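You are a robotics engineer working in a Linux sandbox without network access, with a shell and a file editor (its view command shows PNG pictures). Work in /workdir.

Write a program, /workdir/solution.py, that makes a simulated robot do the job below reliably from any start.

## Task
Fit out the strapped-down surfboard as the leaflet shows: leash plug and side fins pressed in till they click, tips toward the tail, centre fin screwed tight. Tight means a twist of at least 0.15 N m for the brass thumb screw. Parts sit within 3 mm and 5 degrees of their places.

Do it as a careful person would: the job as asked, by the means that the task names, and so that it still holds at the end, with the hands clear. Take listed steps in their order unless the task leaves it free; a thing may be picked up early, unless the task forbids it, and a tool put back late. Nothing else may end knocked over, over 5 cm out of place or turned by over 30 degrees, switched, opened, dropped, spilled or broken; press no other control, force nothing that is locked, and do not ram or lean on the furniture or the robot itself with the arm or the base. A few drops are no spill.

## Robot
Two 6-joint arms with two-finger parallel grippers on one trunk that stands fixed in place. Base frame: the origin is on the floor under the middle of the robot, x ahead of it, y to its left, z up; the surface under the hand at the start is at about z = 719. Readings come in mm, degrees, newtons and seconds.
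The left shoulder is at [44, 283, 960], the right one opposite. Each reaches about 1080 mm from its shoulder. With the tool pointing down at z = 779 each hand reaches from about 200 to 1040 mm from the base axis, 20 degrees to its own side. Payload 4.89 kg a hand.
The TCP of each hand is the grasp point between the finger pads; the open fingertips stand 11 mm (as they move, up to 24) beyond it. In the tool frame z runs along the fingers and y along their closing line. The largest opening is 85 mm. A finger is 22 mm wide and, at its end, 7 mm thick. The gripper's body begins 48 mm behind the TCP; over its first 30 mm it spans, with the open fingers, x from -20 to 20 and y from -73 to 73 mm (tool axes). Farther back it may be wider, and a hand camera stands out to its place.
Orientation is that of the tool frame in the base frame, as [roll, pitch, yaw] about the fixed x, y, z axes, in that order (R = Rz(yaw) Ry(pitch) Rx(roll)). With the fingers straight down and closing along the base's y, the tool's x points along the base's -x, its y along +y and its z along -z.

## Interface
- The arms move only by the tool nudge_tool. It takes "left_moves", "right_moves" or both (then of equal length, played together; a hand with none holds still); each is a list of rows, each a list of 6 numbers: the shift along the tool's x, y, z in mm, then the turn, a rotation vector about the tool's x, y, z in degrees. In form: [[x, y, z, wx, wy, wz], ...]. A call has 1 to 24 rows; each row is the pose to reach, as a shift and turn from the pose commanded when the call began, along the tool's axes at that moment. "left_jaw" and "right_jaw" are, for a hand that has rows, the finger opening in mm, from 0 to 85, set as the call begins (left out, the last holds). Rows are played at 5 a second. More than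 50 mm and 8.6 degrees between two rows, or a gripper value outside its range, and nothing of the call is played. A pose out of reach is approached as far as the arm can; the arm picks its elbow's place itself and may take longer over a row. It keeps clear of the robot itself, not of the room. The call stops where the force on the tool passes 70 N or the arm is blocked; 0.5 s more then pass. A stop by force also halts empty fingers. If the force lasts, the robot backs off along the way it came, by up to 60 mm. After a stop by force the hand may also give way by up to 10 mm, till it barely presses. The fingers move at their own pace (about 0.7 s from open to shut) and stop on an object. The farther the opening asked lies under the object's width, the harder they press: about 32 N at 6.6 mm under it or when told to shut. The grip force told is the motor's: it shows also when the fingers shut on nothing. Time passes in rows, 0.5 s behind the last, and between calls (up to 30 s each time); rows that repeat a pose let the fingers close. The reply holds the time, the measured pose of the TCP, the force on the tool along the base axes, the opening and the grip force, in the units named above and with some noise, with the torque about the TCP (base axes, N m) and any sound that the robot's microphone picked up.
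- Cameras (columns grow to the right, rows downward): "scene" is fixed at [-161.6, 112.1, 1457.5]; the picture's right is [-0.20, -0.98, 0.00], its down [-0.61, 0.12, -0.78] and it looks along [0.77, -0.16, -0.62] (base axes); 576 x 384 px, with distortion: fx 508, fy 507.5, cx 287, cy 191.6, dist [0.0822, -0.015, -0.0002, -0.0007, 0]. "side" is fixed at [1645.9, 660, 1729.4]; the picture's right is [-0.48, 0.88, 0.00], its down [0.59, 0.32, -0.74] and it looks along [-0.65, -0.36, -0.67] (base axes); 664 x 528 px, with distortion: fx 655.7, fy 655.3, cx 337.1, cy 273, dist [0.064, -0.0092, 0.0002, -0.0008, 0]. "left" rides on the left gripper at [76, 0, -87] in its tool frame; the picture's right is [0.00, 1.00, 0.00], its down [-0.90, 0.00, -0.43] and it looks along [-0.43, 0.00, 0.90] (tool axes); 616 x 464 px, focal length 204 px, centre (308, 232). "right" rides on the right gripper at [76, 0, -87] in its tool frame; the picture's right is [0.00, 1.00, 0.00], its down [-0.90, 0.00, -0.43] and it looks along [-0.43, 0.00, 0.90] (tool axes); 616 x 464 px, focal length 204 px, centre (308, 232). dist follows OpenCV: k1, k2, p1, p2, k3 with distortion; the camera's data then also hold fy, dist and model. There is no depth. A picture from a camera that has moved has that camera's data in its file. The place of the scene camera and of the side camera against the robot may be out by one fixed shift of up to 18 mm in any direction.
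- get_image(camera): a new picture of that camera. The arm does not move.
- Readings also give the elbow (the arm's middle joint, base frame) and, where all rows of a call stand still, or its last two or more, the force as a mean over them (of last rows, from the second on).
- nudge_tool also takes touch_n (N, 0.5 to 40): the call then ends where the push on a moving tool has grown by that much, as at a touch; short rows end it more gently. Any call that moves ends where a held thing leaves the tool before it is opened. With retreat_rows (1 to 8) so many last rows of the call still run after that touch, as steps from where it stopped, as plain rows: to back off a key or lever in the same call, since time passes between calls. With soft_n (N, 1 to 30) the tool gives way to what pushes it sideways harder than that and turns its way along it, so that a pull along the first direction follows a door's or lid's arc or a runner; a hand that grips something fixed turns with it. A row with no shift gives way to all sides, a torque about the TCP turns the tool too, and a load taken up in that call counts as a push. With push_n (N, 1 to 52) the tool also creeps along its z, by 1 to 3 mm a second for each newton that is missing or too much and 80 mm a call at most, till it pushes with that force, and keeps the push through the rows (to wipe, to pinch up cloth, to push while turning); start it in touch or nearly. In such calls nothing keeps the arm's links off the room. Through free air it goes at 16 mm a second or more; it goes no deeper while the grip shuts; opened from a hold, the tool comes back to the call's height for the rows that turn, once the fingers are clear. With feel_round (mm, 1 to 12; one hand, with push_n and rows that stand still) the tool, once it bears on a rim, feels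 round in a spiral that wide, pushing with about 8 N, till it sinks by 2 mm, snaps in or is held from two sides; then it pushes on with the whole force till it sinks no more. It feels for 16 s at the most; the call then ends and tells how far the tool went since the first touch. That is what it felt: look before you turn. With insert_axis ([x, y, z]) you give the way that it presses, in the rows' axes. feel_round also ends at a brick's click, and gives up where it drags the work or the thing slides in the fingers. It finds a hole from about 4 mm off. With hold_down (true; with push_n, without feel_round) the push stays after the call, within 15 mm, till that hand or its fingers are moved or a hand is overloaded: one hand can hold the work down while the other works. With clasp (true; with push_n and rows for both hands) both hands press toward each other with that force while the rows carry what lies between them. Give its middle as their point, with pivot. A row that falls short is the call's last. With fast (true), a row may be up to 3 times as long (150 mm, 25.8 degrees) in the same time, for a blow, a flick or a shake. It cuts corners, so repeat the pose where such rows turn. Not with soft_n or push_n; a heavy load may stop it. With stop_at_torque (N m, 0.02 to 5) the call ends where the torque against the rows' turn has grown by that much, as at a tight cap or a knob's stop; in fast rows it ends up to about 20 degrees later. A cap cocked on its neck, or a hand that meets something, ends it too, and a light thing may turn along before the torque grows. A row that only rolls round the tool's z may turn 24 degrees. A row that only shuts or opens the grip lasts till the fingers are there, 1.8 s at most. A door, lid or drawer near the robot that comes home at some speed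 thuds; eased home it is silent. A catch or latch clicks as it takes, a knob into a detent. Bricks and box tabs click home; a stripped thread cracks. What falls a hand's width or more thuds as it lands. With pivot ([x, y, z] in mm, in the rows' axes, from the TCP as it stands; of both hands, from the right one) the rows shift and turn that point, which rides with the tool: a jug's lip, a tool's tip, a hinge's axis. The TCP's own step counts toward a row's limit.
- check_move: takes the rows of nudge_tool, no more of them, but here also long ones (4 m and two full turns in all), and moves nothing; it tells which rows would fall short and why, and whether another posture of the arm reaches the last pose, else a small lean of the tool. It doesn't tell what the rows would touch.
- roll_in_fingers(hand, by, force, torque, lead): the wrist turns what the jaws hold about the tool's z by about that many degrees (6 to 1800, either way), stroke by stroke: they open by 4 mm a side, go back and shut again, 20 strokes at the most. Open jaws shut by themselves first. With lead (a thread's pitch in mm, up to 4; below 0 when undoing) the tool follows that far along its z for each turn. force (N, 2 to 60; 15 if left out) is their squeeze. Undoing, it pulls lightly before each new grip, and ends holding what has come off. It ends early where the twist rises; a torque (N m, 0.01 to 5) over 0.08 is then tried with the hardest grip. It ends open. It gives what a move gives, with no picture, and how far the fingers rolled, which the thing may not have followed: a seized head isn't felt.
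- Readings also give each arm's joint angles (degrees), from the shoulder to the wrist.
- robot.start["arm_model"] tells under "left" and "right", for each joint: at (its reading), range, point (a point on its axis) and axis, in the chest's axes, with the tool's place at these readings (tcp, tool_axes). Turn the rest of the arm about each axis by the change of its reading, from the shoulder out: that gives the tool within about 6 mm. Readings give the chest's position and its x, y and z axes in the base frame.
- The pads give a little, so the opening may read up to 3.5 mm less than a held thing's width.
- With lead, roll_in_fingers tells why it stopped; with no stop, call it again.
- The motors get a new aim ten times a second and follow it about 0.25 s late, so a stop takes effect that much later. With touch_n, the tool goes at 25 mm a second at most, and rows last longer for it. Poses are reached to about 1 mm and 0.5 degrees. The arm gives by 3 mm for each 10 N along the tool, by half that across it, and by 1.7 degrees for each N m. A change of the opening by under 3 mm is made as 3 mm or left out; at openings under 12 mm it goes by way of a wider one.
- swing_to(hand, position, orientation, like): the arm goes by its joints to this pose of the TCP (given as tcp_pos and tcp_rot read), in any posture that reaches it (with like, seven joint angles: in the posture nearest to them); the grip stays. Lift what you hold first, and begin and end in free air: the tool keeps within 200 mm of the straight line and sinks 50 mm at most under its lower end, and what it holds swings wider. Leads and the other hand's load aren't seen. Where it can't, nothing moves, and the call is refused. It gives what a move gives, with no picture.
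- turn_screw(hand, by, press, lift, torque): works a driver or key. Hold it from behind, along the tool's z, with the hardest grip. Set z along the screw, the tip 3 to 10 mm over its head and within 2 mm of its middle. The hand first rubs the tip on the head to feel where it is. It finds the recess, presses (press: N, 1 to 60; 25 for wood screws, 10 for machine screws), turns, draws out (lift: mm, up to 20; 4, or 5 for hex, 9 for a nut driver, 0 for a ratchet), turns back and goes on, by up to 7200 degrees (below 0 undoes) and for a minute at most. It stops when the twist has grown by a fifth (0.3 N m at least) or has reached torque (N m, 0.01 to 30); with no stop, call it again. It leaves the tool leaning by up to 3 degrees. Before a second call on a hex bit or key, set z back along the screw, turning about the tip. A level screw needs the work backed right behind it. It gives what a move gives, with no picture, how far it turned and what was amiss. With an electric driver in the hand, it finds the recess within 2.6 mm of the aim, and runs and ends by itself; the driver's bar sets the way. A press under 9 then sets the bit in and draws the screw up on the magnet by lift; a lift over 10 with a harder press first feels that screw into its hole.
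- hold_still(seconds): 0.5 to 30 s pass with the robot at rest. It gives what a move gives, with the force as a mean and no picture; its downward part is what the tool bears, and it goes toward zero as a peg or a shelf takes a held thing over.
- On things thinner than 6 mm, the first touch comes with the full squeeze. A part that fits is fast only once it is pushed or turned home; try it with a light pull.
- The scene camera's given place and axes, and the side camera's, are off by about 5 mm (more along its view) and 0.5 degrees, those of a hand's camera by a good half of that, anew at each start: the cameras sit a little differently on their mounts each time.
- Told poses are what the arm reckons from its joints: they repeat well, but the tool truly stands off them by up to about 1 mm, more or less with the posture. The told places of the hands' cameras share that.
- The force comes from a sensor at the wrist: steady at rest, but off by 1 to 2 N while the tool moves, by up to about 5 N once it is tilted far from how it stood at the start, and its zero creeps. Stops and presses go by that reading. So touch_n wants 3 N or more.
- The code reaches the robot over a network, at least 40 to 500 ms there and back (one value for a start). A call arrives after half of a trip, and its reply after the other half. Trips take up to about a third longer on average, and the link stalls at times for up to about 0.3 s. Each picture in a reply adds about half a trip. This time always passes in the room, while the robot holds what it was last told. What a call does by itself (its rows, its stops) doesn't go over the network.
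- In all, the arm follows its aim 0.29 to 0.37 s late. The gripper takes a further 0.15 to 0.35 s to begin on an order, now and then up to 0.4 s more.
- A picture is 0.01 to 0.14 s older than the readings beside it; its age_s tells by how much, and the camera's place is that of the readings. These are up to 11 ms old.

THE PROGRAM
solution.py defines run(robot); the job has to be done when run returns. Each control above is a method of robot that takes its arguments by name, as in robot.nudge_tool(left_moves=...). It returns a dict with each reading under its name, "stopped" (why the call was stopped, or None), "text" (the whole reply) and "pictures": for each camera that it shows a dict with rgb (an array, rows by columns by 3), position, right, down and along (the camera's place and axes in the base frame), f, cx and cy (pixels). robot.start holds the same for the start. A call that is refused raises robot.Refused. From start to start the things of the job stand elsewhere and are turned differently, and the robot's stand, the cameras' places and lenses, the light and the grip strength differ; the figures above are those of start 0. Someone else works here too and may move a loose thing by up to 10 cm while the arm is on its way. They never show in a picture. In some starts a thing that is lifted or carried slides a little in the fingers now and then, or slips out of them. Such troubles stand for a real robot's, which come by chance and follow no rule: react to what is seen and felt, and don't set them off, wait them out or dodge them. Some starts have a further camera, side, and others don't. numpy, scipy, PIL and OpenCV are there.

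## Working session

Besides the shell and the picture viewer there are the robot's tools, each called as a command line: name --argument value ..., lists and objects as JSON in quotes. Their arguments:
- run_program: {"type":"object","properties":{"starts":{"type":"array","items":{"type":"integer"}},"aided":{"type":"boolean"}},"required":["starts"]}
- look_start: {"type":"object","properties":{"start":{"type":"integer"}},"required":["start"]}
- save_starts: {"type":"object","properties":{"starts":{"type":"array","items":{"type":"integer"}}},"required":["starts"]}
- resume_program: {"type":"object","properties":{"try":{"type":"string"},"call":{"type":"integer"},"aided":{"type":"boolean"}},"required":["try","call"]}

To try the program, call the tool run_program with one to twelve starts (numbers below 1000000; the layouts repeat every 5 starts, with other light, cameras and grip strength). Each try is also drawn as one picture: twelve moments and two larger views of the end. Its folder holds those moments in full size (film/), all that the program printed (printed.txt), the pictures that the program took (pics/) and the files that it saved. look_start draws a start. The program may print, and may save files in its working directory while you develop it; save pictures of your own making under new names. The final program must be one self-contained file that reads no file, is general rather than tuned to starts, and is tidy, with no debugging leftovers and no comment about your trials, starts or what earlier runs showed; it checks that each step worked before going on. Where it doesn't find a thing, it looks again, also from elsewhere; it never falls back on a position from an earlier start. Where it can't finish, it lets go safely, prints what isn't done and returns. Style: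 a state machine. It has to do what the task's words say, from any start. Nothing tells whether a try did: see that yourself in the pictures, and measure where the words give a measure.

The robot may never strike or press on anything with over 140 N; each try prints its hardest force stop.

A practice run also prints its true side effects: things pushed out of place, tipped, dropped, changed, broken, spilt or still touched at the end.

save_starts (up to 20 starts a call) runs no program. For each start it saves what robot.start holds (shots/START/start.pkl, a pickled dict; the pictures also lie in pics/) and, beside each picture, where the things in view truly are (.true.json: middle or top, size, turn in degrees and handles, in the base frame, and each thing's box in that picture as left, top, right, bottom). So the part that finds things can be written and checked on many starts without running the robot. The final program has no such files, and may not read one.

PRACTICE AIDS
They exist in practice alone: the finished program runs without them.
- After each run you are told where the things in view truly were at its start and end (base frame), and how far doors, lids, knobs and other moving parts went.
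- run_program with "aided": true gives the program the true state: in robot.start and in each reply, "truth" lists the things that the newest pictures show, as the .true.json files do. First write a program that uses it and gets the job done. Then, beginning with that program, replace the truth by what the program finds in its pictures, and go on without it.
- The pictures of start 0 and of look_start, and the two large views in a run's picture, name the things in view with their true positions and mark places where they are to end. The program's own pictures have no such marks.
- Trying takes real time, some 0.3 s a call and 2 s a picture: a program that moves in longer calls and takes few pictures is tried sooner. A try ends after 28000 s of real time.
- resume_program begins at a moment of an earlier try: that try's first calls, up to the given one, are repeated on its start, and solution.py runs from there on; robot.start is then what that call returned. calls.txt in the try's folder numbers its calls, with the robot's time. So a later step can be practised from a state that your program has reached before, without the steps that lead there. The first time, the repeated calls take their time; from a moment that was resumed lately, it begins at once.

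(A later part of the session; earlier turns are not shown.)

```bash
cd /workdir && ls && ls runs | tail -15 && wc -l src/* && cat src/1_base.py src/2_arm.py
```

```text
dev
pics
runs
shots
solution.py
src
start0
027_start5
027_start7
027_start9
028_start32
028_start33
028_start34
028_start35
028_start36
028_start37
028_start38
028_start39
028_start40
028_start41
028_start42
028_start43
  236 src/1_base.py
  225 src/2_arm.py
  435 src/3_vision.py
  373 src/4_plan.py
  573 src/5_job.py
 1842 total
"""Fits out a strapped-down surfboard in the order of its leaflet.

Leash plug, centre fin, thumb screw, the two orange fins, the two yellow fins.  A state
machine (class Job) takes each part through fetching, carrying, entering, fastening and
inspecting.  Lengths are in mm, angles in degrees, and poses are 4 x 4 matrices.

The frames of the board, the rack and the fins have x toward the tail and z up.
"""
import itertools
from collections import namedtuple
from enum import Enum, auto

import cv2
import numpy as np
from numpy.linalg import inv, norm
from scipy import ndimage
from scipy.optimize import least_squares
from scipy.spatial import cKDTree
from scipy.spatial.transform import Rotation


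class Trouble(Exception):
    """A step did not work out."""


# ------------------------------------------------------------------------------ geometry

UP = np.array([0.0, 0.0, 1.0])


def pose(x=0.0, y=0.0, z=0.0, rx=0.0, ry=0.0, rz=0.0):
    """The pose with this shift and this rotation vector."""
    matrix = np.eye(4)
    matrix[:3, :3] = Rotation.from_rotvec([rx, ry, rz], degrees=True).as_matrix()
    matrix[:3, 3] = x, y, z
    return matrix


def six(matrix):
    """The shift and the rotation vector of a pose."""
    return np.r_[matrix[:3, 3], Rotation.from_matrix(matrix[:3, :3]).as_rotvec(degrees=True)]


def apply(matrix, points):
    return np.asarray(points, float) @ matrix[:3, :3].T + matrix[:3, 3]


def raised(matrix, height):
    return pose(z=height) @ matrix


def placed(matrix, point):
    """The same orientation at another point."""
    return pose(*(point - matrix[:3, 3])) @ matrix


def between(first, second, share):
    return first @ pose(*(six(inv(first) @ second) * share))


def gap(first, second):
    """The distance and the angle from one pose to another."""
    change = six(inv(first) @ second)
    return norm(change[:3]), norm(change[3:])


def unit(vectors):
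    return vectors / (norm(vectors, axis=-1, keepdims=True) + 1e-12)


def heading(vector):
    return np.degrees(np.arctan2(vector[1], vector[0]))


def tilt(matrix):
    return np.degrees(np.arccos(np.clip(matrix[2, 2], -1, 1)))


def wrap(angle, period=360.0):
    return (angle + period / 2) % period - period / 2


DOWN = pose(ry=180)


# -------------------------------------------------------------------------------- shapes
# An outline is an array (n, 3, 3): for each sample its point, tangent and outward direction.

def line_edges(start, end, outward, spacing):
    start, end = np.array(start, float), np.array(end, float)
    count = max(1, round(norm(end - start) / spacing))
    return np.array([(start + (end - start) * (i + 0.5) / count, unit(end - start), outward)
                     for i in range(count)])


def ring_edges(centre, radius, count):
    angles = (np.arange(count) + 0.5) * 2 * np.pi / count
    outward = np.c_[np.cos(angles), np.sin(angles), np.zeros(count)]
    return np.stack([outward * radius + centre, np.cross(UP, outward), outward], axis=1)


def box_edges(x, y, length, width, corner):
    """The straight sides of a level rectangle with rounded corners."""
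    a, b = length / 2, width / 2
    sides = []
    for s in (1, -1):
        sides.append(line_edges((x - a + corner, y + s * b, 0), (x + a - corner, y + s * b, 0), (0, s, 0), 5))
        sides.append(line_edges((x + s * a, y - b + corner, 0), (x + s * a, y + b - corner, 0), (s, 0, 0), 1.5))
    return np.vstack(sides)


def profile_edges(corners, spacing):
    """A line through (x, z) corners that runs clockwise round a fin seen from -y."""
    return np.vstack([line_edges((a[0], 0, a[1]), (b[0], 0, b[1]),
                                 unit(np.array([a[1] - b[1], 0, b[0] - a[0]])), spacing)
                      for a, b in zip(corners, corners[1:])])


def silhouette(profile, thickness, eye):
    """The samples of a plate's profile that are not seen edge on, each on the face that bounds the plate."""
    outline = profile[np.abs(unit(eye - profile[:, 0])[:, 1]) > 0.28]
    facing = np.sum((eye - outline[:, 0]) * outline[:, 2], axis=1)
    outline[:, 0, 1] = -np.sign(facing * eye[1]) * thickness / 2
    return outline


# The hue of a paint, how far it may stray, and the saturation under which a pixel is too dull for it.
Paint = namedtuple("Paint", "hue width dull")


class Fin:
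    """A fin; its origin is the middle of the blade's foot, with the tab below it.

    Of all parts: the foot lies `depth` under the origin and has surely entered its mouth once it
    is `entry` deep; the origin is `standing` over the board when stood in, and `seated` when home.
    """

    depth, entry, standing, seated = 15.0, 6.0, 1.2, 0.5

    def __init__(self, name, paint, scale, half_tab, thickness, tongue=()):
        self.name, self.paint, self.half_tab, self.thickness = name, paint, half_tab, thickness
        self.chord, self.chord_width = pose(18 * scale[0], 0, 62 * scale[1], ry=20), 63 * scale[0]
        blade = BLADE * scale
        self.height = blade[:, 1].max()
        tab = [(half_tab, -3), (half_tab, -self.depth), (-half_tab, -self.depth), *(tongue or [(-half_tab, -3)])]
        self.blade_edges, self.tab_edges = profile_edges(blade, 5), profile_edges(tab, 3)
        self.corners = np.insert(np.vstack([blade, tab]), 1, 0, axis=1)
        self.core = self.height * np.array([(x, 0, z) for x, z in (
            (-0.3, 0.12), (-0.15, 0.35), (0.0, 0.55), (0.2, 0.7), (0.4, 0.82), (0.55, 0.91), (0.22, 0.45))])
        self.middle = self.height * np.array([0.08, 0, 0.4])
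        self.balance = self.height * np.array([0.06, 0, 0.23])
        self.crown = self.blade_edges[:, 0]
        rim = np.vstack([self.blade_edges, self.tab_edges[::2]])
        self.inside = np.vstack([self.core, rim[::3, 0] - 4 * rim[::3, 2]])
        self.hull = np.vstack([self.middle + (rim[::skip, 0] - self.middle) * share
                               for skip, share in ((1, 1), (2, 0.75), (3, 0.5), (6, 0.25))])

    def outline(self, eye):
        return np.vstack([silhouette(self.blade_edges, 3.0, eye), silhouette(self.tab_edges, self.thickness, eye)])

    def flattened(self, where, floor):
        """The pose nearest to this one in which the fin lies flat on a floor of this height."""
        normal = UP * np.copysign(1, where[2, 1])
        along = unit(np.cross(normal, where[:3, 2]) + where[:3, 0] * (1, 1, 0))
        return pose(*where[:2, 3], floor + self.thickness / 2, rz=heading(along)) @ pose(rx=90 * normal[2])


class Round:
    """The plug or the screw; its origin is the middle of its top face, which shows a sharp ring.

    drums: radius, top and bottom of the head and of what lies below it.
    rests: for each way that it can lie, its tilt and the height of the head's middle.
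    """

    def __init__(self, name, paint, ring, drums, rests, entry, standing, seated):
        self.name, self.paint, self.drums, self.rests = name, paint, drums, rests
        self.depth, self.entry, self.standing, self.seated = -drums[-1][2], entry, standing, seated
        self.radius, self.head = drums[0][0], -drums[0][2]
        self.ring = ring_edges((0, 0, 0), ring, 40)
        self.core = ring_edges((0, 0, 0), 10.3, 9)[:, 0]
        self.middle = self.balance = -UP * self.head / 2
        self.crown = np.vstack([ring_edges((0, 0, z), self.radius, 12)[:, 0] for z in drums[0][1:]])
        self.hull = np.vstack([self.crown, -UP * self.depth])

    def outline(self, eye):
        """The drums' sides and the bounding half of each rim, but for what the head hides."""
        pieces = []
        across = unit(np.cross(UP, eye))
        for radius, top, bottom in self.drums:
            for z, end in ((top, 1), (bottom, -1)):
                rim = ring_edges((0, 0, z), radius, round(2 * radius))
                facing = np.sum(unit(eye - rim[:, 0]) * rim[:, 2], axis=1)
                pieces.append(rim[facing < 0 if end * (eye[2] - z) > 0 else facing > 0.2])
            if abs(unit(eye)[2]) < 0.75:
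                pieces += [line_edges(out * radius + UP * top, out * radius + UP * bottom, out, 2.5)
                           for out in (across, -across)]
        outline = np.vstack(pieces)
        rays = outline[:, :1] + unit(eye - outline[:, :1]) * np.arange(2, 40, 2)[:, None]
        in_head = (norm(rays[..., :2], axis=2) < self.radius - 0.5) & (rays[..., 2] < -2) & (rays[..., 2] > -self.head)
        return outline[~in_head.any(axis=1)]


BLADE = np.array([(-54.8, 0), (-45.1, 18.4), (-33.7, 38.3), (-19.9, 57.8), (-7.8, 71.3), (9.7, 86.4), (23.8, 95.3),
                  (40.9, 103.4), (56.5, 108.5), (69, 112.4), (75.8, 110.5), (77.3, 105.2), (70.9, 97.6), (61, 87.5),
                  (53, 77.7), (45.2, 63.1), (42.5, 47.9), (42.6, 33.4), (47.5, 14.4), (57.1, 0)])
ORANGE = Fin("orange side fin", Paint(16, 9, 0.45), (1, 1), 44, 6.6)
YELLOW = Fin("yellow side fin", Paint(40, 9, 0.55), (0.795, 0.811), 35, 6.6)
TEAL = Fin("teal centre fin", Paint(187, 22, 0.15), (1.073, 1.2), 50, 8.8, [(-50, -8), (-100, -8), (-100, -2)])
PLUG = Round("leash plug", Paint(2, 10, 0.3), 8.9, drums=[(11.9, -1.5, -18)],
             rests=[(0, 9), (180, 9), (90, 11.9)], entry=2.8, standing=14.0, seated=2.5)
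SCREW = Round("thumb screw", Paint(39, 10, 0.35), 10.8, drums=[(11.9, -1.5, -12), (5.5, -12, -19), (2, -19, -31)],
              rests=[(0, 13), (180, 6), (90, 11.9), (62, 13.3)], entry=4.0, standing=23.0, seated=18.2)
COCKED = [(lean, 7) for lean in (25, 50, 72, 115, 145)]

# The centre fin's tab runs on ahead of its blade as a tongue with the screw's hole.
TONGUE_EDGES = np.vstack([line_edges((-98, s * 4.4, -2), (-60, s * 4.4, -2), (0, s, 0), 3) for s in (1, -1)]
                         + [line_edges((-100, -3, -2), (-100, 3, -2), (-1, 0, 0), 1),
                            ring_edges((-88, 0, -2), 2.3, 12) * [[1], [1], [-1]]])

# The board's origin is the middle of the plug's cup.  Flanges: x, y, length, width.
FLANGES = np.array([(0, 0, 35.8, 35.8), (-138.1, 0, 173.2, 31.5),
                    (-150, 110, 93.5, 29), (-150, -110, 93.5, 29),
                    (-300, 135, 111.4, 29), (-300, -135, 111.4, 29)])
BOARD_EDGES = np.vstack([ring_edges((0, 0, 0), FLANGES[0, 2] / 2, 32)]
                        + [box_edges(*flange, 9) for flange in FLANGES[1:]])
BOARD_PLAN = ((-1030, -800, -450, -300, -200, -120, -40, 0, 35), (60, 200, 215, 200, 183, 162, 131, 110, 80))
BOARD_THICKNESS = 55.0
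BOARD_OVER_TABLE = 90.7
STRAP_ANCHOR = 233.0    # the straps are bolted to the table's edge, this far beside the board's middle

# The rack's origin is the foot of the blade in its middle slot.
RACK_SLOTS = (-106, -53, 0, 53, 106)
RACK_BOLTS = [(x, y, -1) for x in (-60.2, 60.2) for y in (-118.5, 118.5)]
RACK_SCREW = (-97, -102, 18)
RACK_PLAN = ((-110, 70), (-127, 127))
RACK_OVER_TABLE = 19.0


# ---------------------------------------------------------------------------------- arms

Posture = namedtuple("Posture", "slack roll ease balls")
CAMERA = np.array([76.0, 0.0, -87.0])


def fingertip(opening):
    """How far the fingertips stand beyond the TCP; the fingers swing on 57 mm links."""
    return np.sqrt(57.15 ** 2 - (opening / 2 - 5.5) ** 2) - 32.9


def hand_balls(opening):
    """Balls (x, y, z, radius) in the tool frame that cover the hand, but for its very tips."""
    y, z = opening / 2, fingertip(opening)
    knuckle = 54 + opening / 10
    finger = [(y + 7, z - 22, 11), (y + 14, z - 42, 15), ((y + 22 + knuckle) / 2, -46, 15), (knuckle, -68, 15)]
    balls = [(0, s * out, back, radius) for s in (1, -1) for out, back, radius in finger]
    balls += [(x, s * (y + 4), z - back, 4) for x in (-7, 7) for s in (1, -1) for back in (7, 15)]
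    balls += [(0, s * 18, -68, 20) for s in (1, -1)] + [(77, s * 22, -98, 18) for s in (1, 0, -1)]
    return np.array(balls + [(0, 0, -110, 42), (-42, 0, -98, 22), (0, 0, -155, 45), (0, 0, -200, 45)])


def hand_blocks(opening):
    """Convex blocks in the tool frame that cover what the hand hides from its own camera."""
    y, z = opening / 2, fingertip(opening)
    pad = [(11, y, z), (11, y + 8, z), (11, y + 15, z - 12), (11, y, z - 40), (11, y + 17, z - 40)]
    links = [(20, y - 1, z - 38), (20, y + 30, z - 42), (20, 5, -75), (20, 75, -75)]
    blocks = [[(sx * a, sy * b, c) for a, b, c in block for sx in (1, -1)]
              for block in (pad, links) for sy in (1, -1)]
    return blocks + [[(a, sy * 40, c) for a, c in ((-30, -45), (20, -48), (38, -82)) for sy in (1, -1)]]


def rows_through(stations, step):
    """Poses `step` mm apart on straight lines from the first station through the others."""
    rows = []
    for start, end in zip(stations, stations[1:]):
        distance, angle = gap(start, end)
        count = int(np.ceil(max(distance / step, angle / min(7.0, step), 1)))
        rows += [between(start, end, (i + 1) / count) for i in range(count)]
    return rows


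class Link:
    """The line to the robot; it keeps the newest readings and all that was heard."""

    def __init__(self, robot):
        self.robot = robot
        self.readings = robot.start
        self.sounds = []

    def call(self, control, **arguments):
        try:
            reply = getattr(self.robot, control)(**arguments)
        except self.robot.Refused as refusal:
            raise Trouble(f"{control} was refused: {refusal}") from refusal
        self.sounds += [line for line in reply["text"].splitlines() if line.startswith("heard")]
        if "left_tcp_pos" in reply:
            self.readings = reply
        return reply

    def clicks(self):
        return sum("snap" in sound or "click" in sound for sound in self.sounds)


class Arm:
    """One arm with its hand and camera.

    Rows count from the commanded pose, which is never told, and sticking joints leave the
    hand a little off it.  So `aim` follows that pose with a Kalman filter.
    """

    def __init__(self, link, name):
        self.link, self.name = link, name
        self.side = 1 if name == "left" else -1
        self.mount = np.eye(4)
        self.bias = np.zeros(3)
        self.gains = np.ones(3)
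        self.calibrated = False
        self.zero = np.zeros(3)
        self.reset_aim()
        model = link.robot.start["arm_model"][name]
        joints = np.array(model["point"]) + link.readings["chest position"]
        across = np.array(model["axis"][1])
        self.base = joints[0]
        self.upper, self.fore = (norm(np.cross(joints[i + 1] - joints[i], across)) for i in (2, 3))
        self.offset = abs((joints[5] - joints[0]) @ across)
        self.neck, self.length = np.abs(np.array(model["axis"][5:]) @ np.subtract(model["tcp"], model["point"][5]))

    def read(self, what):
        return self.link.readings[f"{self.name}_{what}"]

    @property
    def tool(self):
        turn = Rotation.from_euler("xyz", self.read("tcp_rot"), degrees=True)
        return pose(*self.read("tcp_pos") - self.bias, *turn.as_rotvec(degrees=True))

    @property
    def opening(self):
        return self.read("grip_width")

    @property
    def balls(self):
        return self.posture(self.aim, self.opening).balls

    @property
    def force(self):
        return np.array(self.link.readings.get(f"{self.name}_mean force", self.read("wrist_force"))) - self.zero

    def tare(self):
        self.zero = self.zero + self.force

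    def reset_aim(self):
        self.aim = self.tool
        self.doubt = np.diag([0.5] * 3 + [0.25] * 3) ** 2

    def posture(self, tool, opening=30):
        """For a pose of the tool: the reach left over, the last joint's angle, the ease (0 where the
        arm is cramped, at a limit or at a singularity, 1 well clear of that), and balls round the arm."""
        wrist = tool[:3, 3] - self.length * tool[:3, 2]
        out = wrist - self.base
        swing = np.arctan2(out[1], out[0]) + self.side * np.arcsin(min(1, self.offset / norm(out[:2])))
        ahead = np.array([np.cos(swing), np.sin(swing), 0])
        across = np.cross(UP, ahead)
        neck = unit(np.cross(tool[:3, 2], across))
        bend = wrist - self.neck * neck
        end = bend + self.side * self.offset * across
        span = norm(end - self.base)
        cosine = (self.upper ** 2 + span ** 2 - self.fore ** 2) / (2 * self.upper * span)
        rise = np.arcsin((end - self.base)[2] / span) + np.arccos(np.clip(cosine, -1, 1))
        elbow = self.base + self.upper * (np.cos(rise) * ahead + np.sin(rise) * UP)
        links = [wrist, wrist - 20 * tool[:3, 2], (wrist + bend) / 2, bend, bend - 20 * neck, (bend + end) / 2]
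        links += [end + (elbow - end) * share for share in np.linspace(0, 1, 9)]
        hand = hand_balls(opening)
        balls = np.vstack([np.c_[apply(tool, hand[:, :3]), hand[:, 3]], np.c_[links, np.full(len(links), 52)]])
        roll = np.degrees(np.arctan2(neck @ tool[:3, 1], -neck @ tool[:3, 0]))
        ease = min((172 - abs(roll)) / 10, (0.93 - abs(tool[:3, 2] @ across)) / 0.08,
                   ((end - self.base) @ ahead - 120) / 30, (span - 220) / 20)
        return Posture(self.upper + self.fore - span, roll, ease, balls)

    def reaches(self, tool, slack, ease=1):
        posture = self.posture(tool)
        return posture.ease >= ease and posture.slack >= slack

    def within_reach(self, tool, slack=6):
        """The pose itself, or else drawn in toward the shoulder."""
        inward = unit((self.base - tool[:3, 3]) * (1, 1, 0))
        for _ in range(4):
            tool = pose(*inward * max(0, slack - self.posture(tool).slack)) @ tool
        return tool

    def rolled(self, tool, roll):
        """The tool turned about its own axis, so that the last joint stands at this angle."""
        return tool @ pose(rz=wrap(roll - self.posture(tool).roll))

    def upright(self, point, roll=0.0):
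        return self.rolled(placed(DOWN, point), roll)

    def sweep(self, start, end):
        """Stations up to the end pose that turn the wrist the way that its limits allow."""
        rolls = [self.posture(tool).roll for tool in (start, end)]
        count = int(max(gap(start, end)[1] / 40, abs(rolls[1] - rolls[0]) / 90))
        stations = []
        for share in np.linspace(0, 1, count + 2)[1:-1]:
            mixed = start + (end - start) * share
            along = unit(mixed[:3, 2])
            lean = unit(np.cross(-UP, along)) * np.degrees(np.arccos(np.clip(-along[2], -1, 1)))
            stations.append(self.rolled(pose(*mixed[:3, 3], *lean) @ DOWN, np.interp(share, (0, 1), rolls)))
        return stations + [end]

    def move(self, *stations, step=40.0, jaw=None, touch=None, rest=2):
        """Goes straight through the stations, `step` mm a row.  False if the robot stopped short."""
        path = rows_through((self.aim,) + stations, step)
        path += [path[-1] if path else self.aim] * rest
        for first in range(0, len(path), 24):
            batch = path[first:first + 24]
            order = {f"{self.name}_moves": [six(inv(self.aim) @ row).tolist() for row in batch]}
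            if jaw is not None and first == 0:
                order[f"{self.name}_jaw"] = min(jaw, 85)
            if touch:
                order["touch_n"] = touch
            stopped = self.link.call("nudge_tool", **order)["stopped"]
            if stopped:
                if "row's line" in stopped:
                    self._follow(min(rows_through([self.aim] + batch, 0.2), key=lambda row: gap(row, self.tool)[0]))
                    self.doubt[:3, :3] += 0.25 ** 2 * np.eye(3)
                else:
                    self.reset_aim()
                if "left the tool" in stopped:
                    raise Trouble(f"the part slipped out of the {self.name} hand")
                return False
            self._follow(batch[-1])
        return True

    def _follow(self, aim):
        carry = np.eye(6)
        carry[:3, 3:] = np.radians(np.cross(np.eye(3), aim[:3, 3] - self.aim[:3, 3])).T
        self.doubt = carry @ self.doubt @ carry.T + np.diag([0.03] * 3 + [0.003] * 3) ** 2
        self.aim = aim

    def glide(self, *stations, **options):
        """A move that has to end in free air."""
        if not self.move(*stations, **options):
            raise Trouble(f"the {self.name} arm stopped: {self.link.readings['stopped']}")
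        self.settle()
        self.tare()

    def settle(self):
        """Corrects the aim by a reading taken in free air."""
        tool = self.tool
        error = np.r_[tool[:3, 3] - self.aim[:3, 3], six(tool @ inv(self.aim))[3:]]
        if norm(error[:3]) > 8:
            self.reset_aim()
            raise Trouble(f"the {self.name} arm fell short by {norm(error[:3]):.0f} mm")
        gain = self.doubt @ inv(self.doubt + np.diag([0.4] * 3 + [0.2] * 3) ** 2)
        change = gain @ error
        self.doubt = self.doubt - gain @ self.doubt
        self.aim = placed(pose(0, 0, 0, *change[3:]) @ self.aim, self.aim[:3, 3] + change[:3])

    def set_jaw(self, opening):
        self.move(jaw=opening, rest=7)

    def look(self):
        return View(self.link.call("get_image", camera=self.name)["pictures"][self.name], self)
```

```bash
cd /workdir && cat src/4_plan.py
```

```text
# ------------------------------------------------------------------------------ planning

# hold: the tool's pose in the part's frame.  The hand comes and goes along its z by `run_in`.
# Only a `firm` grip is used to press a fin home; one that `drags` bears on the part and never shuts.
Grip = namedtuple("Grip", "hold opening width run_in cost firm by_edges drags", defaults=[True, False, False])
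# A pose at which a part is let go, in the board's frame, with its foot `sunk` into the board.
Place = namedtuple("Place", "pose sunk final")
Move = namedtuple("Move", "cost arm grip source place")
Step = namedtuple("Step", "name shape x y")


class Part:
    def __init__(self, shape, where, slot=None):
        self.shape, self.pose, self.slot = shape, where, slot
        self.first_pose = where
        self.suspects = []
        self.turn_seen = self.fastened = self.fitted = False


def leaflet(far):
    """The steps in their order; of each pair of fins, the one beyond the centre fin comes first."""
    return [Step("leash plug", PLUG, 0, 0), Step("centre fin", TEAL, -113.1, 0), Step("thumb screw", SCREW, -201.1, 0),
            Step("far front fin", ORANGE, -300, 135 * far), Step("near front fin", ORANGE, -300, -135 * far),
            Step("far rear fin", YELLOW, -150, 110 * far), Step("near rear fin", YELLOW, -150, -110 * far)]


def face_grips(fin):
    """Pinches of the blade's middle or tip, leaning toward nose or tail, with the palm clear."""
    for firm, lean, turn in itertools.product((True, False), range(-60, 61, 5), (0, 180)):
        x, z, cost = (0.1, 0.62, 0) if firm else (0.34, 0.85, 220)
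        hold = pose(x * fin.height, 0, z * fin.height, ry=lean) @ DOWN @ pose(rz=turn)
        edge = apply(inv(hold), fin.hull)
        back = max(0, -38 - edge[np.abs(edge[:, 0]) < 35, 2].min())
        run_in = 30 - edge[:, 2].min() - back
        yield Grip(hold @ pose(z=-back), 26, (1.5, 9.0), run_in, cost + abs(lean) + turn / 3, firm)


def edge_grips(fin):
    """Grips across the blade's chord from either side: a deep one, and some with the fingers' ends only."""
    opening, width = min(85, fin.chord_width + 22), (0.75 * fin.chord_width, 1.15 * fin.chord_width)
    shallow = [(lean, 10 - fingertip(fin.chord_width), 300 + abs(lean - 55)) for lean in (30, 40, 50, 70, 90, 110, 130)]
    for (lean, depth, cost), side, turn in itertools.product([(50, 2, 150)] + shallow, (1, -1), (90, -90)):
        hold = fin.chord @ pose(rx=side * lean) @ DOWN @ pose(z=depth, rz=turn)
        yield Grip(hold, opening, width, 55 + depth, cost + 20 * (side * turn > 0), depth > 0, True)


def tab_grips(fin):
    """A blade that lies flat is too thin to pinch; so its tab or tongue is pinched, or the fingertips drag the tab."""
    tab, length, half = pose(z=-7), 2 * fin.half_tab, fin.thickness / 2
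    kinds = [(tab, length - 18, length - 18, -half)]
    if length < 75:
        kinds.append((tab, 85, length, half - 0.5))
    if fin is TEAL:
        kinds.append((pose(-81, 0, -5, ry=90), 26, 6, half - 0.5))
    for (frame, opening, width, bite), lean, side, turn in itertools.product(
            kinds, (45, 65, 85, 125, 140), (1, -1), (90, -90)):
        corner = pose(0, side * 11 * np.sign(90 - lean), fingertip(width))
        hold = frame @ pose(y=side * bite, rx=side * lean) @ DOWN @ inv(corner) @ pose(rz=turn)
        yield Grip(hold, opening, (width - 4, width + 4), 50, 300 + abs(lean - 85), False, False, bite < 0)


def round_grips(shape):
    """Grips across the head from above, from aside or from below, with the fingertips off the ground."""
    tips = [(0, -13, 0), (10, -12.5, 0), (20, -11, 0), (30, -9, 1), (45, -7, 1.5),
            (90, -shape.head / 2, 6), (135, -9.5, 1.5), (150, -7, 1), (180, -4, 0)]
    for (lean, z, beyond), turn, flip in itertools.product(tips, range(0, 180, 30 if shape is PLUG else 180), (0, 180)):
        hold = pose(z=z, rz=turn) @ pose(ry=lean) @ DOWN @ pose(z=beyond - fingertip(24), rz=flip)
        yield Grip(hold, 38, (20.0, 27.0), 26, 2 * min(lean, 45) + turn / 6)


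def grips_for(shape):
    if isinstance(shape, Fin):
        return [*face_grips(shape), *edge_grips(shape), *tab_grips(shape)]
    return list(round_grips(shape))


def alike(shape, where):
    """The poses that come to the same for a round part that stands on an end."""
    if isinstance(shape, Fin) or abs(where[2, 2]) < 0.9:
        return [where]
    return [where @ pose(rz=turn) for turn in range(0, 360, 180 if shape is PLUG and where[2, 2] > 0 else 20)]


def laid_flat(fin, frame):
    """A fin on either face, with its chord across the origin of a level frame and its tip toward the frame's x."""
    return [frame @ pose(z=fin.thickness / 2, ry=90) @ pose(rz=side) @ inv(fin.chord) for side in (90, -90)]


def drag_path(fin, start, end):
    middle = pose(*fin.middle)
    return [row @ inv(middle) for row in rows_through([start @ middle, end @ middle], 15)]


class Bench:
    """What is known of the workplace, and the ways that the arms may take through it."""

    def __init__(self, arms, board):
        self.arms, self.board = arms, board
        self.rack = None
        self.table_edge = np.inf    # how far from the board's middle the table ends on the robot's side
        self.parts = []

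    def stock_rack(self, rack, order):
        self.rack = rack
        self.parts = [Part(fin, rack @ pose(y=y), y) for y, fin in zip(RACK_SLOTS, order)]

    def find_table_edge(self, views):
        y = -self.far_side * STRAP_ANCHOR
        edge = line_edges((80, y, -BOARD_OVER_TABLE), (400, y, -BOARD_OVER_TABLE), (0, np.sign(y), 0), 4)
        fit = fit_pose([(view, edge, any_edge) for view in views], self.board, (0, 15, 0, 0, 0, 0), (10, 4, 2))
        print('Edge', six(inv(self.board) @ fit.pose)[1], round(fit.share, 2), fit.count)  # DBG
        if fit.count > 60:
            self.table_edge = abs(y + (inv(self.board) @ fit.pose)[1, 3])

    def other(self, arm):
        return self.arms[1 - self.arms.index(arm)]

    @property
    def table(self):
        return self.board[2, 3] - BOARD_OVER_TABLE

    @property
    def far_side(self):
        return -np.sign(inv(self.board)[1, 3])

    def outside(self, points):
        """How far points lie outside the table, the board and the rack, seen from above."""
        x, y, _ = np.moveaxis(apply(inv(self.board), points), -1, 0)
        table = -self.far_side * y - self.table_edge
        board = np.maximum(np.abs(y) - np.interp(x, *BOARD_PLAN), x - BOARD_PLAN[0][-1])
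        x, y, _ = np.moveaxis(apply(inv(self.rack), points), -1, 0)
        return table, board, np.max([RACK_PLAN[0][0] - x, x - RACK_PLAN[0][1], np.abs(y) - RACK_PLAN[1][1]], axis=0)

    def ground(self, points):
        """The points of the board, the rack or the table under these."""
        _, off_board, off_rack = self.outside(points)
        on_board = (off_board < 0) & (points[..., 2] > self.board[2, 3] - BOARD_THICKNESS)
        height = np.select([on_board, off_rack < 0], [self.board[2, 3], self.rack[2, 3] - 1], self.table)
        return points * (1, 1, 0) + height[..., None] * UP

    def mask(self, view, sought, point):
        """Hides the other parts in a view, where they could cover or be taken for the one sought at a point."""
        eye = view.camera[:3, 3]
        for part in self.parts:
            nearer = norm(apply(part.pose, part.shape.middle) - eye) < norm(point - eye)
            if part is not sought and (nearer or part.shape is sought.shape or isinstance(sought.shape, Round)):
                view.hide(apply(part.pose, part.shape.crown), 2)
        return view

    def fit_loose(self, views, shape, guess, **options):
        fit = fit_loose_fin if isinstance(shape, Fin) else fit_loose_round
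        return fit(views, shape, guess, self.ground(apply(guess, shape.balance))[2], **options)

    def over_mouth(self, point):
        offsets = np.abs(apply(inv(self.board), point)[:2] - FLANGES[:, :2])
        return np.all(offsets < FLANGES[:, 2:] / 2 - 5, axis=1).any() or self.outside(point)[2] < 0

    def find(self, views, shape, point, half, hunches):
        """The best fit for a part that lies anyhow within `half` of a point, or else at one of these poses."""
        def judged(guess):
            fit = self.fit_loose(views, shape, guess)
            middle = apply(fit.pose, shape.middle)
            over = apply(fit.pose, shape.hull)[:, 2].min() - self.ground(middle)[2]
            lowest = -5 if isinstance(shape, Round) and not self.over_mouth(middle) else -26
            painted = paint_share(views, shape, fit.pose, 0.8 * shape.crown + 0.2 * shape.middle) > 0.3
            return fit if fit.count > 50 and painted and not -60 < over < lowest else fit._replace(share=0.0)

        if len(views) < 2:
            return Fit(hunches[0], 0.0, 0)
        ground = self.ground(level_grid(placed(self.board, point), half, 3))
        fits = [judged(hunch) for hunch in hunches]
        if isinstance(shape, Fin):
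            fits += map(judged, fin_poses(views, shape, ground, self.board))
        else:
            spots = round_spots(views, shape, ground)
            fits += [judged(where) for spot in spots[:3] for where in resting_poses(shape, spot, shape.rests)]
            if len(spots) and best_of(fits).share < 0.8:
                cocked = best_of(map(judged, resting_poses(shape, spots[0], COCKED)))
                fits.append(judged(judged(cocked.pose).pose))
        for fit in sorted(fits, key=lambda fit: -fit.count * (2 - 1 / max(fit.share, 0.01)))[:3]: print('    fit', round(fit.share, 2), fit.count, six(inv(self.board) @ fit.pose), round(tilt(fit.pose)))  # DBG
        return best_of(fits)

    def clearance(self, balls, ignore, arms):
        """The least room from balls to the table, board, rack, leaflet, all parts but one and these arms."""
        centres = balls[:, :3]
        x, y, z = apply(inv(self.board), centres).T
        off_table, off_board, off_rack = self.outside(centres)
        before_leaflet = 185 + 0.35 * z - self.far_side * y
        rooms = [np.clip(off_table, z + BOARD_OVER_TABLE, z + BOARD_OVER_TABLE + 14),
                 np.max([off_board, z, -BOARD_THICKNESS - z], axis=0),
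                 np.maximum(off_rack, centres[:, 2] - self.rack[2, 3] + 1),
                 np.max([before_leaflet, z - 185, -130 - x], axis=0)]
        hulls = np.vstack([apply(where, part.shape.hull)
                           for part in self.parts if part is not ignore for where in [part.pose] + part.suspects])
        rooms.append(cKDTree(hulls, balanced_tree=False).query(centres)[0] - 3)
        for others in (arm.balls for arm in arms):
            rooms.append(np.min(norm(centres[:, None] - others[:, :3], axis=2) - others[:, 3], axis=1))
        return np.min(np.min(rooms, axis=0) - balls[:, 3])

    def room(self, arm, tools, opening, part=None, held=None, alone=False):
        """The least room round the arm, and round the part if it is held and may sag, at these poses."""
        balls = [arm.posture(tool, opening).balls for tool in tools]
        if held is not None:
            sag = UP * (12 if isinstance(part.shape, Fin) else 0)
            balls += [np.insert(apply(tool @ held, part.shape.hull) - sag, 3, 3, axis=1) for tool in tools]
        return self.clearance(np.vstack(balls), part, [] if alone else [self.other(arm)])

    def way_over(self, arm, corners, floor, margin, room):
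        """The lowest way over a line of poses that keeps above a floor; None if there is none."""
        stations = corners[:1]
        for corner in corners[1:]:
            stations += arm.sweep(stations[-1], corner)
        line = stations[:1] + rows_through(stations, 28)

        def lifted(tool, height):
            return arm.within_reach(raised(tool, height - tool[2, 3]), 2)

        heights = np.r_[line[0][2, 3], np.full(len(line) - 2, floor), line[-1][2, 3]]
        for i, tool in enumerate(line):
            while (lack := margin - room([lifted(tool, heights[i])])) > 0:
                heights[i] += max(lack, 6)
                if heights[i] > floor + 500:
                    return None
        heights = np.minimum(np.maximum.accumulate(heights), np.maximum.accumulate(heights[::-1])[::-1])
        way = [*map(lifted, line, ndimage.maximum_filter(heights, 3)), corners[-1]]
        rows = rows_through(corners[:1] + way, 28)
        clear = room(rows) > min(0, room(corners[:1]) - 1) and all(arm.reaches(row, 0, 0) for row in rows[2:])
        return way if clear else None

    def route(self, arm, goal, opening, part=None, held=None):
        """A clear way to a pose, or None.  A part is carried low and along the fins, so that it could not fall far."""
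        def room(tools):
            return self.room(arm, tools, opening, part, held)

        def risk(way):
            points = np.array([tool[:3, 3] for tool in [start] + way])
            drops = (points - self.ground(points))[:, 2]
            return norm(np.diff(points, axis=0), axis=1) @ (20 + drops[1:] - min(drops[0], drops[-1]))

        def over(tool, x, y):
            return placed(tool, apply(self.board, (x, y, 0)))

        def drawn_in(tool):
            return pose(*140 * unit((arm.base - tool[:3, 3]) * (1, 1, 0))) @ tool

        def ways(detours, floors, margin):
            for floor, detour in itertools.product(floors, detours):
                if way := self.way_over(arm, [start, *detour, goal], floor, margin, room):
                    yield way

        start = arm.aim
        low, high = sorted((start[2, 3], goal[2, 3]))
        if held is not None:
            (x, y, _), (goal_x, goal_y, _) = apply(inv(self.board), [start[:3, 3], goal[:3, 3]])
            lanes = [[over(goal, min(x, 140), lane), over(goal, goal_x, lane)] for lane in (goal_y, -95, -60, 60, 95)]
            lanes += [[over(start, min(x, 160), y), *lane] for lane in lanes]
            if best := min(ways([[], *lanes], [low], 13), key=risk, default=None):
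                return best
        detours = [[], [drawn_in(goal)], [drawn_in(start)], [drawn_in(start), drawn_in(goal)],
                   [arm.upright(arm.base + (520, 0, 140))]]
        return next(ways(detours, (high, low), 20), None)

    def lookout(self, arms, point, wishes, taken, nearest, part):
        """An arm and a free pose with a plain sight of a point, from near a direction wished and from none taken."""
        options = []
        for distance, slant, bearing, side in itertools.product(
                nearest + np.arange(0, 200, 60), (55, 40, 22), range(0, 360, 20), (1, -1)):
            frame = placed(self.board, point) @ pose(rz=bearing)
            eye = apply(frame @ pose(rx=side * slant), UP * distance)
            tool = placed(frame @ pose(rx=side * max(0, slant - 38)) @ DOWN, eye)
            tool = tool @ pose(*-CAMERA + (distance / 6, 0, 0))
            astray = np.arccos(min(1, np.max(unit(np.array(wishes)) @ unit(eye - point))))
            options += [(astray + distance / 300 + np.dot(gap(arm.aim, tool), (1 / 2000, 1 / 400)), arm, tool)
                        for arm in arms if all(other @ unit(eye - point) < 0.93 for other in taken)]
        for _, arm, tool in sorted(options, key=lambda option: option[0]):
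            if arm.reaches(tool, 12) and self.room(arm, [tool], 85) > 24:
                sight = np.linspace(point, apply(tool, CAMERA), 20)[2:]
                if self.clearance(np.insert(sight, 3, 5, axis=1), part, [self.other(arm)]) > 0 and self.route(arm, tool, 85):
                    return arm, tool
        return None

    def places(self, step, part):
        """A part's own place, then those from which it can be taken anew, by another grip or hand.

        The plug is keyed; so one that has toppled is first to be stood on the board, where its bar shows.
        """
        shape, far = step.shape, self.far_side
        sunk = shape.depth - shape.standing
        places = [Place(pose(step.x, step.y, shape.standing), sunk, True)]
        if isinstance(shape, Round):
            lying = [where for where in resting_poses(shape, np.array([step.x - 80, -55 * far, -1]), shape.rests)
                     if apply(where, shape.hull)[:, 2].min() > -4]
            if shape is PLUG and not part.turn_seen:
                places = []
        else:
            if step.y * far > 0:
                places.append(Place(pose(step.x, -step.y, shape.standing), sunk, False))
            places.append(Place(inv(self.board) @ part.first_pose, sunk, False))
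            if shape is not TEAL:
                places += [Place(place.pose @ pose(rz=180), sunk, False) for place in places]
            rail = np.array([(x, -far * np.interp(x, *BOARD_PLAN)) for x in range(-410, 0, 65)])
            edges = [pose(*(a + b) / 2, rz=heading(b - a) - 90 * far) for a, b in zip(rail, rail[1:])]
            if self.table_edge < np.inf:
                edges += [pose(x, -far * self.table_edge, -BOARD_OVER_TABLE, rz=-90 * far) for x in (100, 150)]
            frames = [edge @ pose(x=17) for edge in edges]
            frames += [pose(-310, 70 * far, rz=turn) @ pose(x=20) for turn in range(0, 360, 60)]
            lying = [where for frame in frames for where in laid_flat(shape, frame)]
            if 0.9 < abs(part.pose[2, 1]) < 0.999:
                flat = inv(self.board) @ shape.flattened(part.pose, self.ground(part.pose[:3, 3])[2])
                lying += [flat @ pose(x, 0, z) for x in (-50, 0, 50) for z in (-50, -90)]
            lying = [where for where in lying if self.elbow_room(part, [self.board @ where]) > 2]
        return places + [Place(where, 0, False) for where in lying]

    def elbow_room(self, part, poses):
        """The least room beside a fin that lies flat at these poses."""
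        points = np.vstack([apply(where, part.shape.hull) for where in poses]) + 8 * UP
        return self.clearance(np.insert(points, 3, 3, axis=1), part, [])

    def drag_cost(self, part, start, end):
        """What it costs to drag a part straight from pose to pose; infinite unless it lies flat, is borne and meets nothing."""
        heel = -UP * part.shape.depth
        if isinstance(part.shape, Round) or start[2, 1] * end[2, 1] < 0.9 or abs(apply(start - end, heel)[2]) > 7:
            return np.inf
        path = drag_path(part.shape, start, end)
        borne = [part.shape.balance, (-part.shape.half_tab, 0, 0), (part.shape.half_tab, 0, 0)]
        outside = self.outside(np.array([apply(where, borne) for where in [start] + path]))
        overhang = outside[int(start[2, 3] > self.board[2, 3])].max(axis=1)
        clear = self.elbow_room(part, path) > min(0, self.elbow_room(part, [start]) - 1)
        return 5 * len(path) if clear and overhang.max() <= max(-8, overhang[0]) else np.inf

    def strain(self, arm, grip, part, where):
        """What it costs in reach and room to use a grip on a part at a pose; infinite if it can't be done."""
        tool = where @ grip.hold
        tools = [tool, tool @ pose(z=-grip.run_in / 2), tool @ pose(z=-grip.run_in), raised(tool, 26)]
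        if tool[2, 2] > 0.1 or not all(arm.reaches(each, 2) for each in tools):
            return np.inf
        room, posture = self.room(arm, tools, grip.opening, part, alone=True), arm.posture(tools[-1])
        if room < 0 or self.room(arm, [tool], np.mean(grip.width), part, alone=True) < 0:
            return np.inf
        return 2 * max(0, 14 - posture.slack) + 4 * max(0, 6 - room) + abs(posture.roll) / 20

    def plan(self, part, places, shunned=(), in_hand=None):
        """The first move of the cheapest chain of moves that brings a part to the first of these places.

        shunned: poses of the tool at which grasps have failed; in_hand: the arm and grip that hold it now.
        """
        holds = list(itertools.product(self.arms, grips_for(part.shape))) + [in_hand] * bool(in_hand)
        prices = np.array([200 + grip.cost for _, grip in holds])

        def strains(where, failed=()):
            poses = alike(part.shape, where)
            table = np.array([[self.strain(arm, grip, part, each)
                               + sum(80 * np.exp(-gap(each @ grip.hold, tool)[1] / 30) for tool in failed)
                               for arm, grip in holds] for each in poses])
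            return table.min(axis=0), np.array(poses)[table.argmin(axis=0)]

        def drags(start):
            costs = [self.drag_cost(part, start, self.board @ place.pose) for place in places]
            return np.where([grip.drags for _, grip in holds], np.c_[costs], 0)

        here, sources = strains(part.pose, shunned)
        if in_hand:
            here = np.r_[np.full(len(holds) - 1, np.inf), 0]
        there, targets = map(np.array, zip(*(strains(self.board @ place.pose) for place in places)))
        hops = np.min(there[:, None] + there + prices + [drags(self.board @ place.pose) for place in places], axis=2)
        to_go = np.r_[0, np.full(len(places) - 1, np.inf)]
        for _ in places:
            to_go = np.minimum(to_go, np.min(hops + to_go, axis=1))
        costs = here + prices + drags(part.pose) + there + to_go[:, None]
        i, j = np.unravel_index(costs.argmin(), costs.shape)
        return Move(costs[i, j], *holds[j], sources[j], places[i]._replace(pose=inv(self.board) @ targets[i, j]))
```

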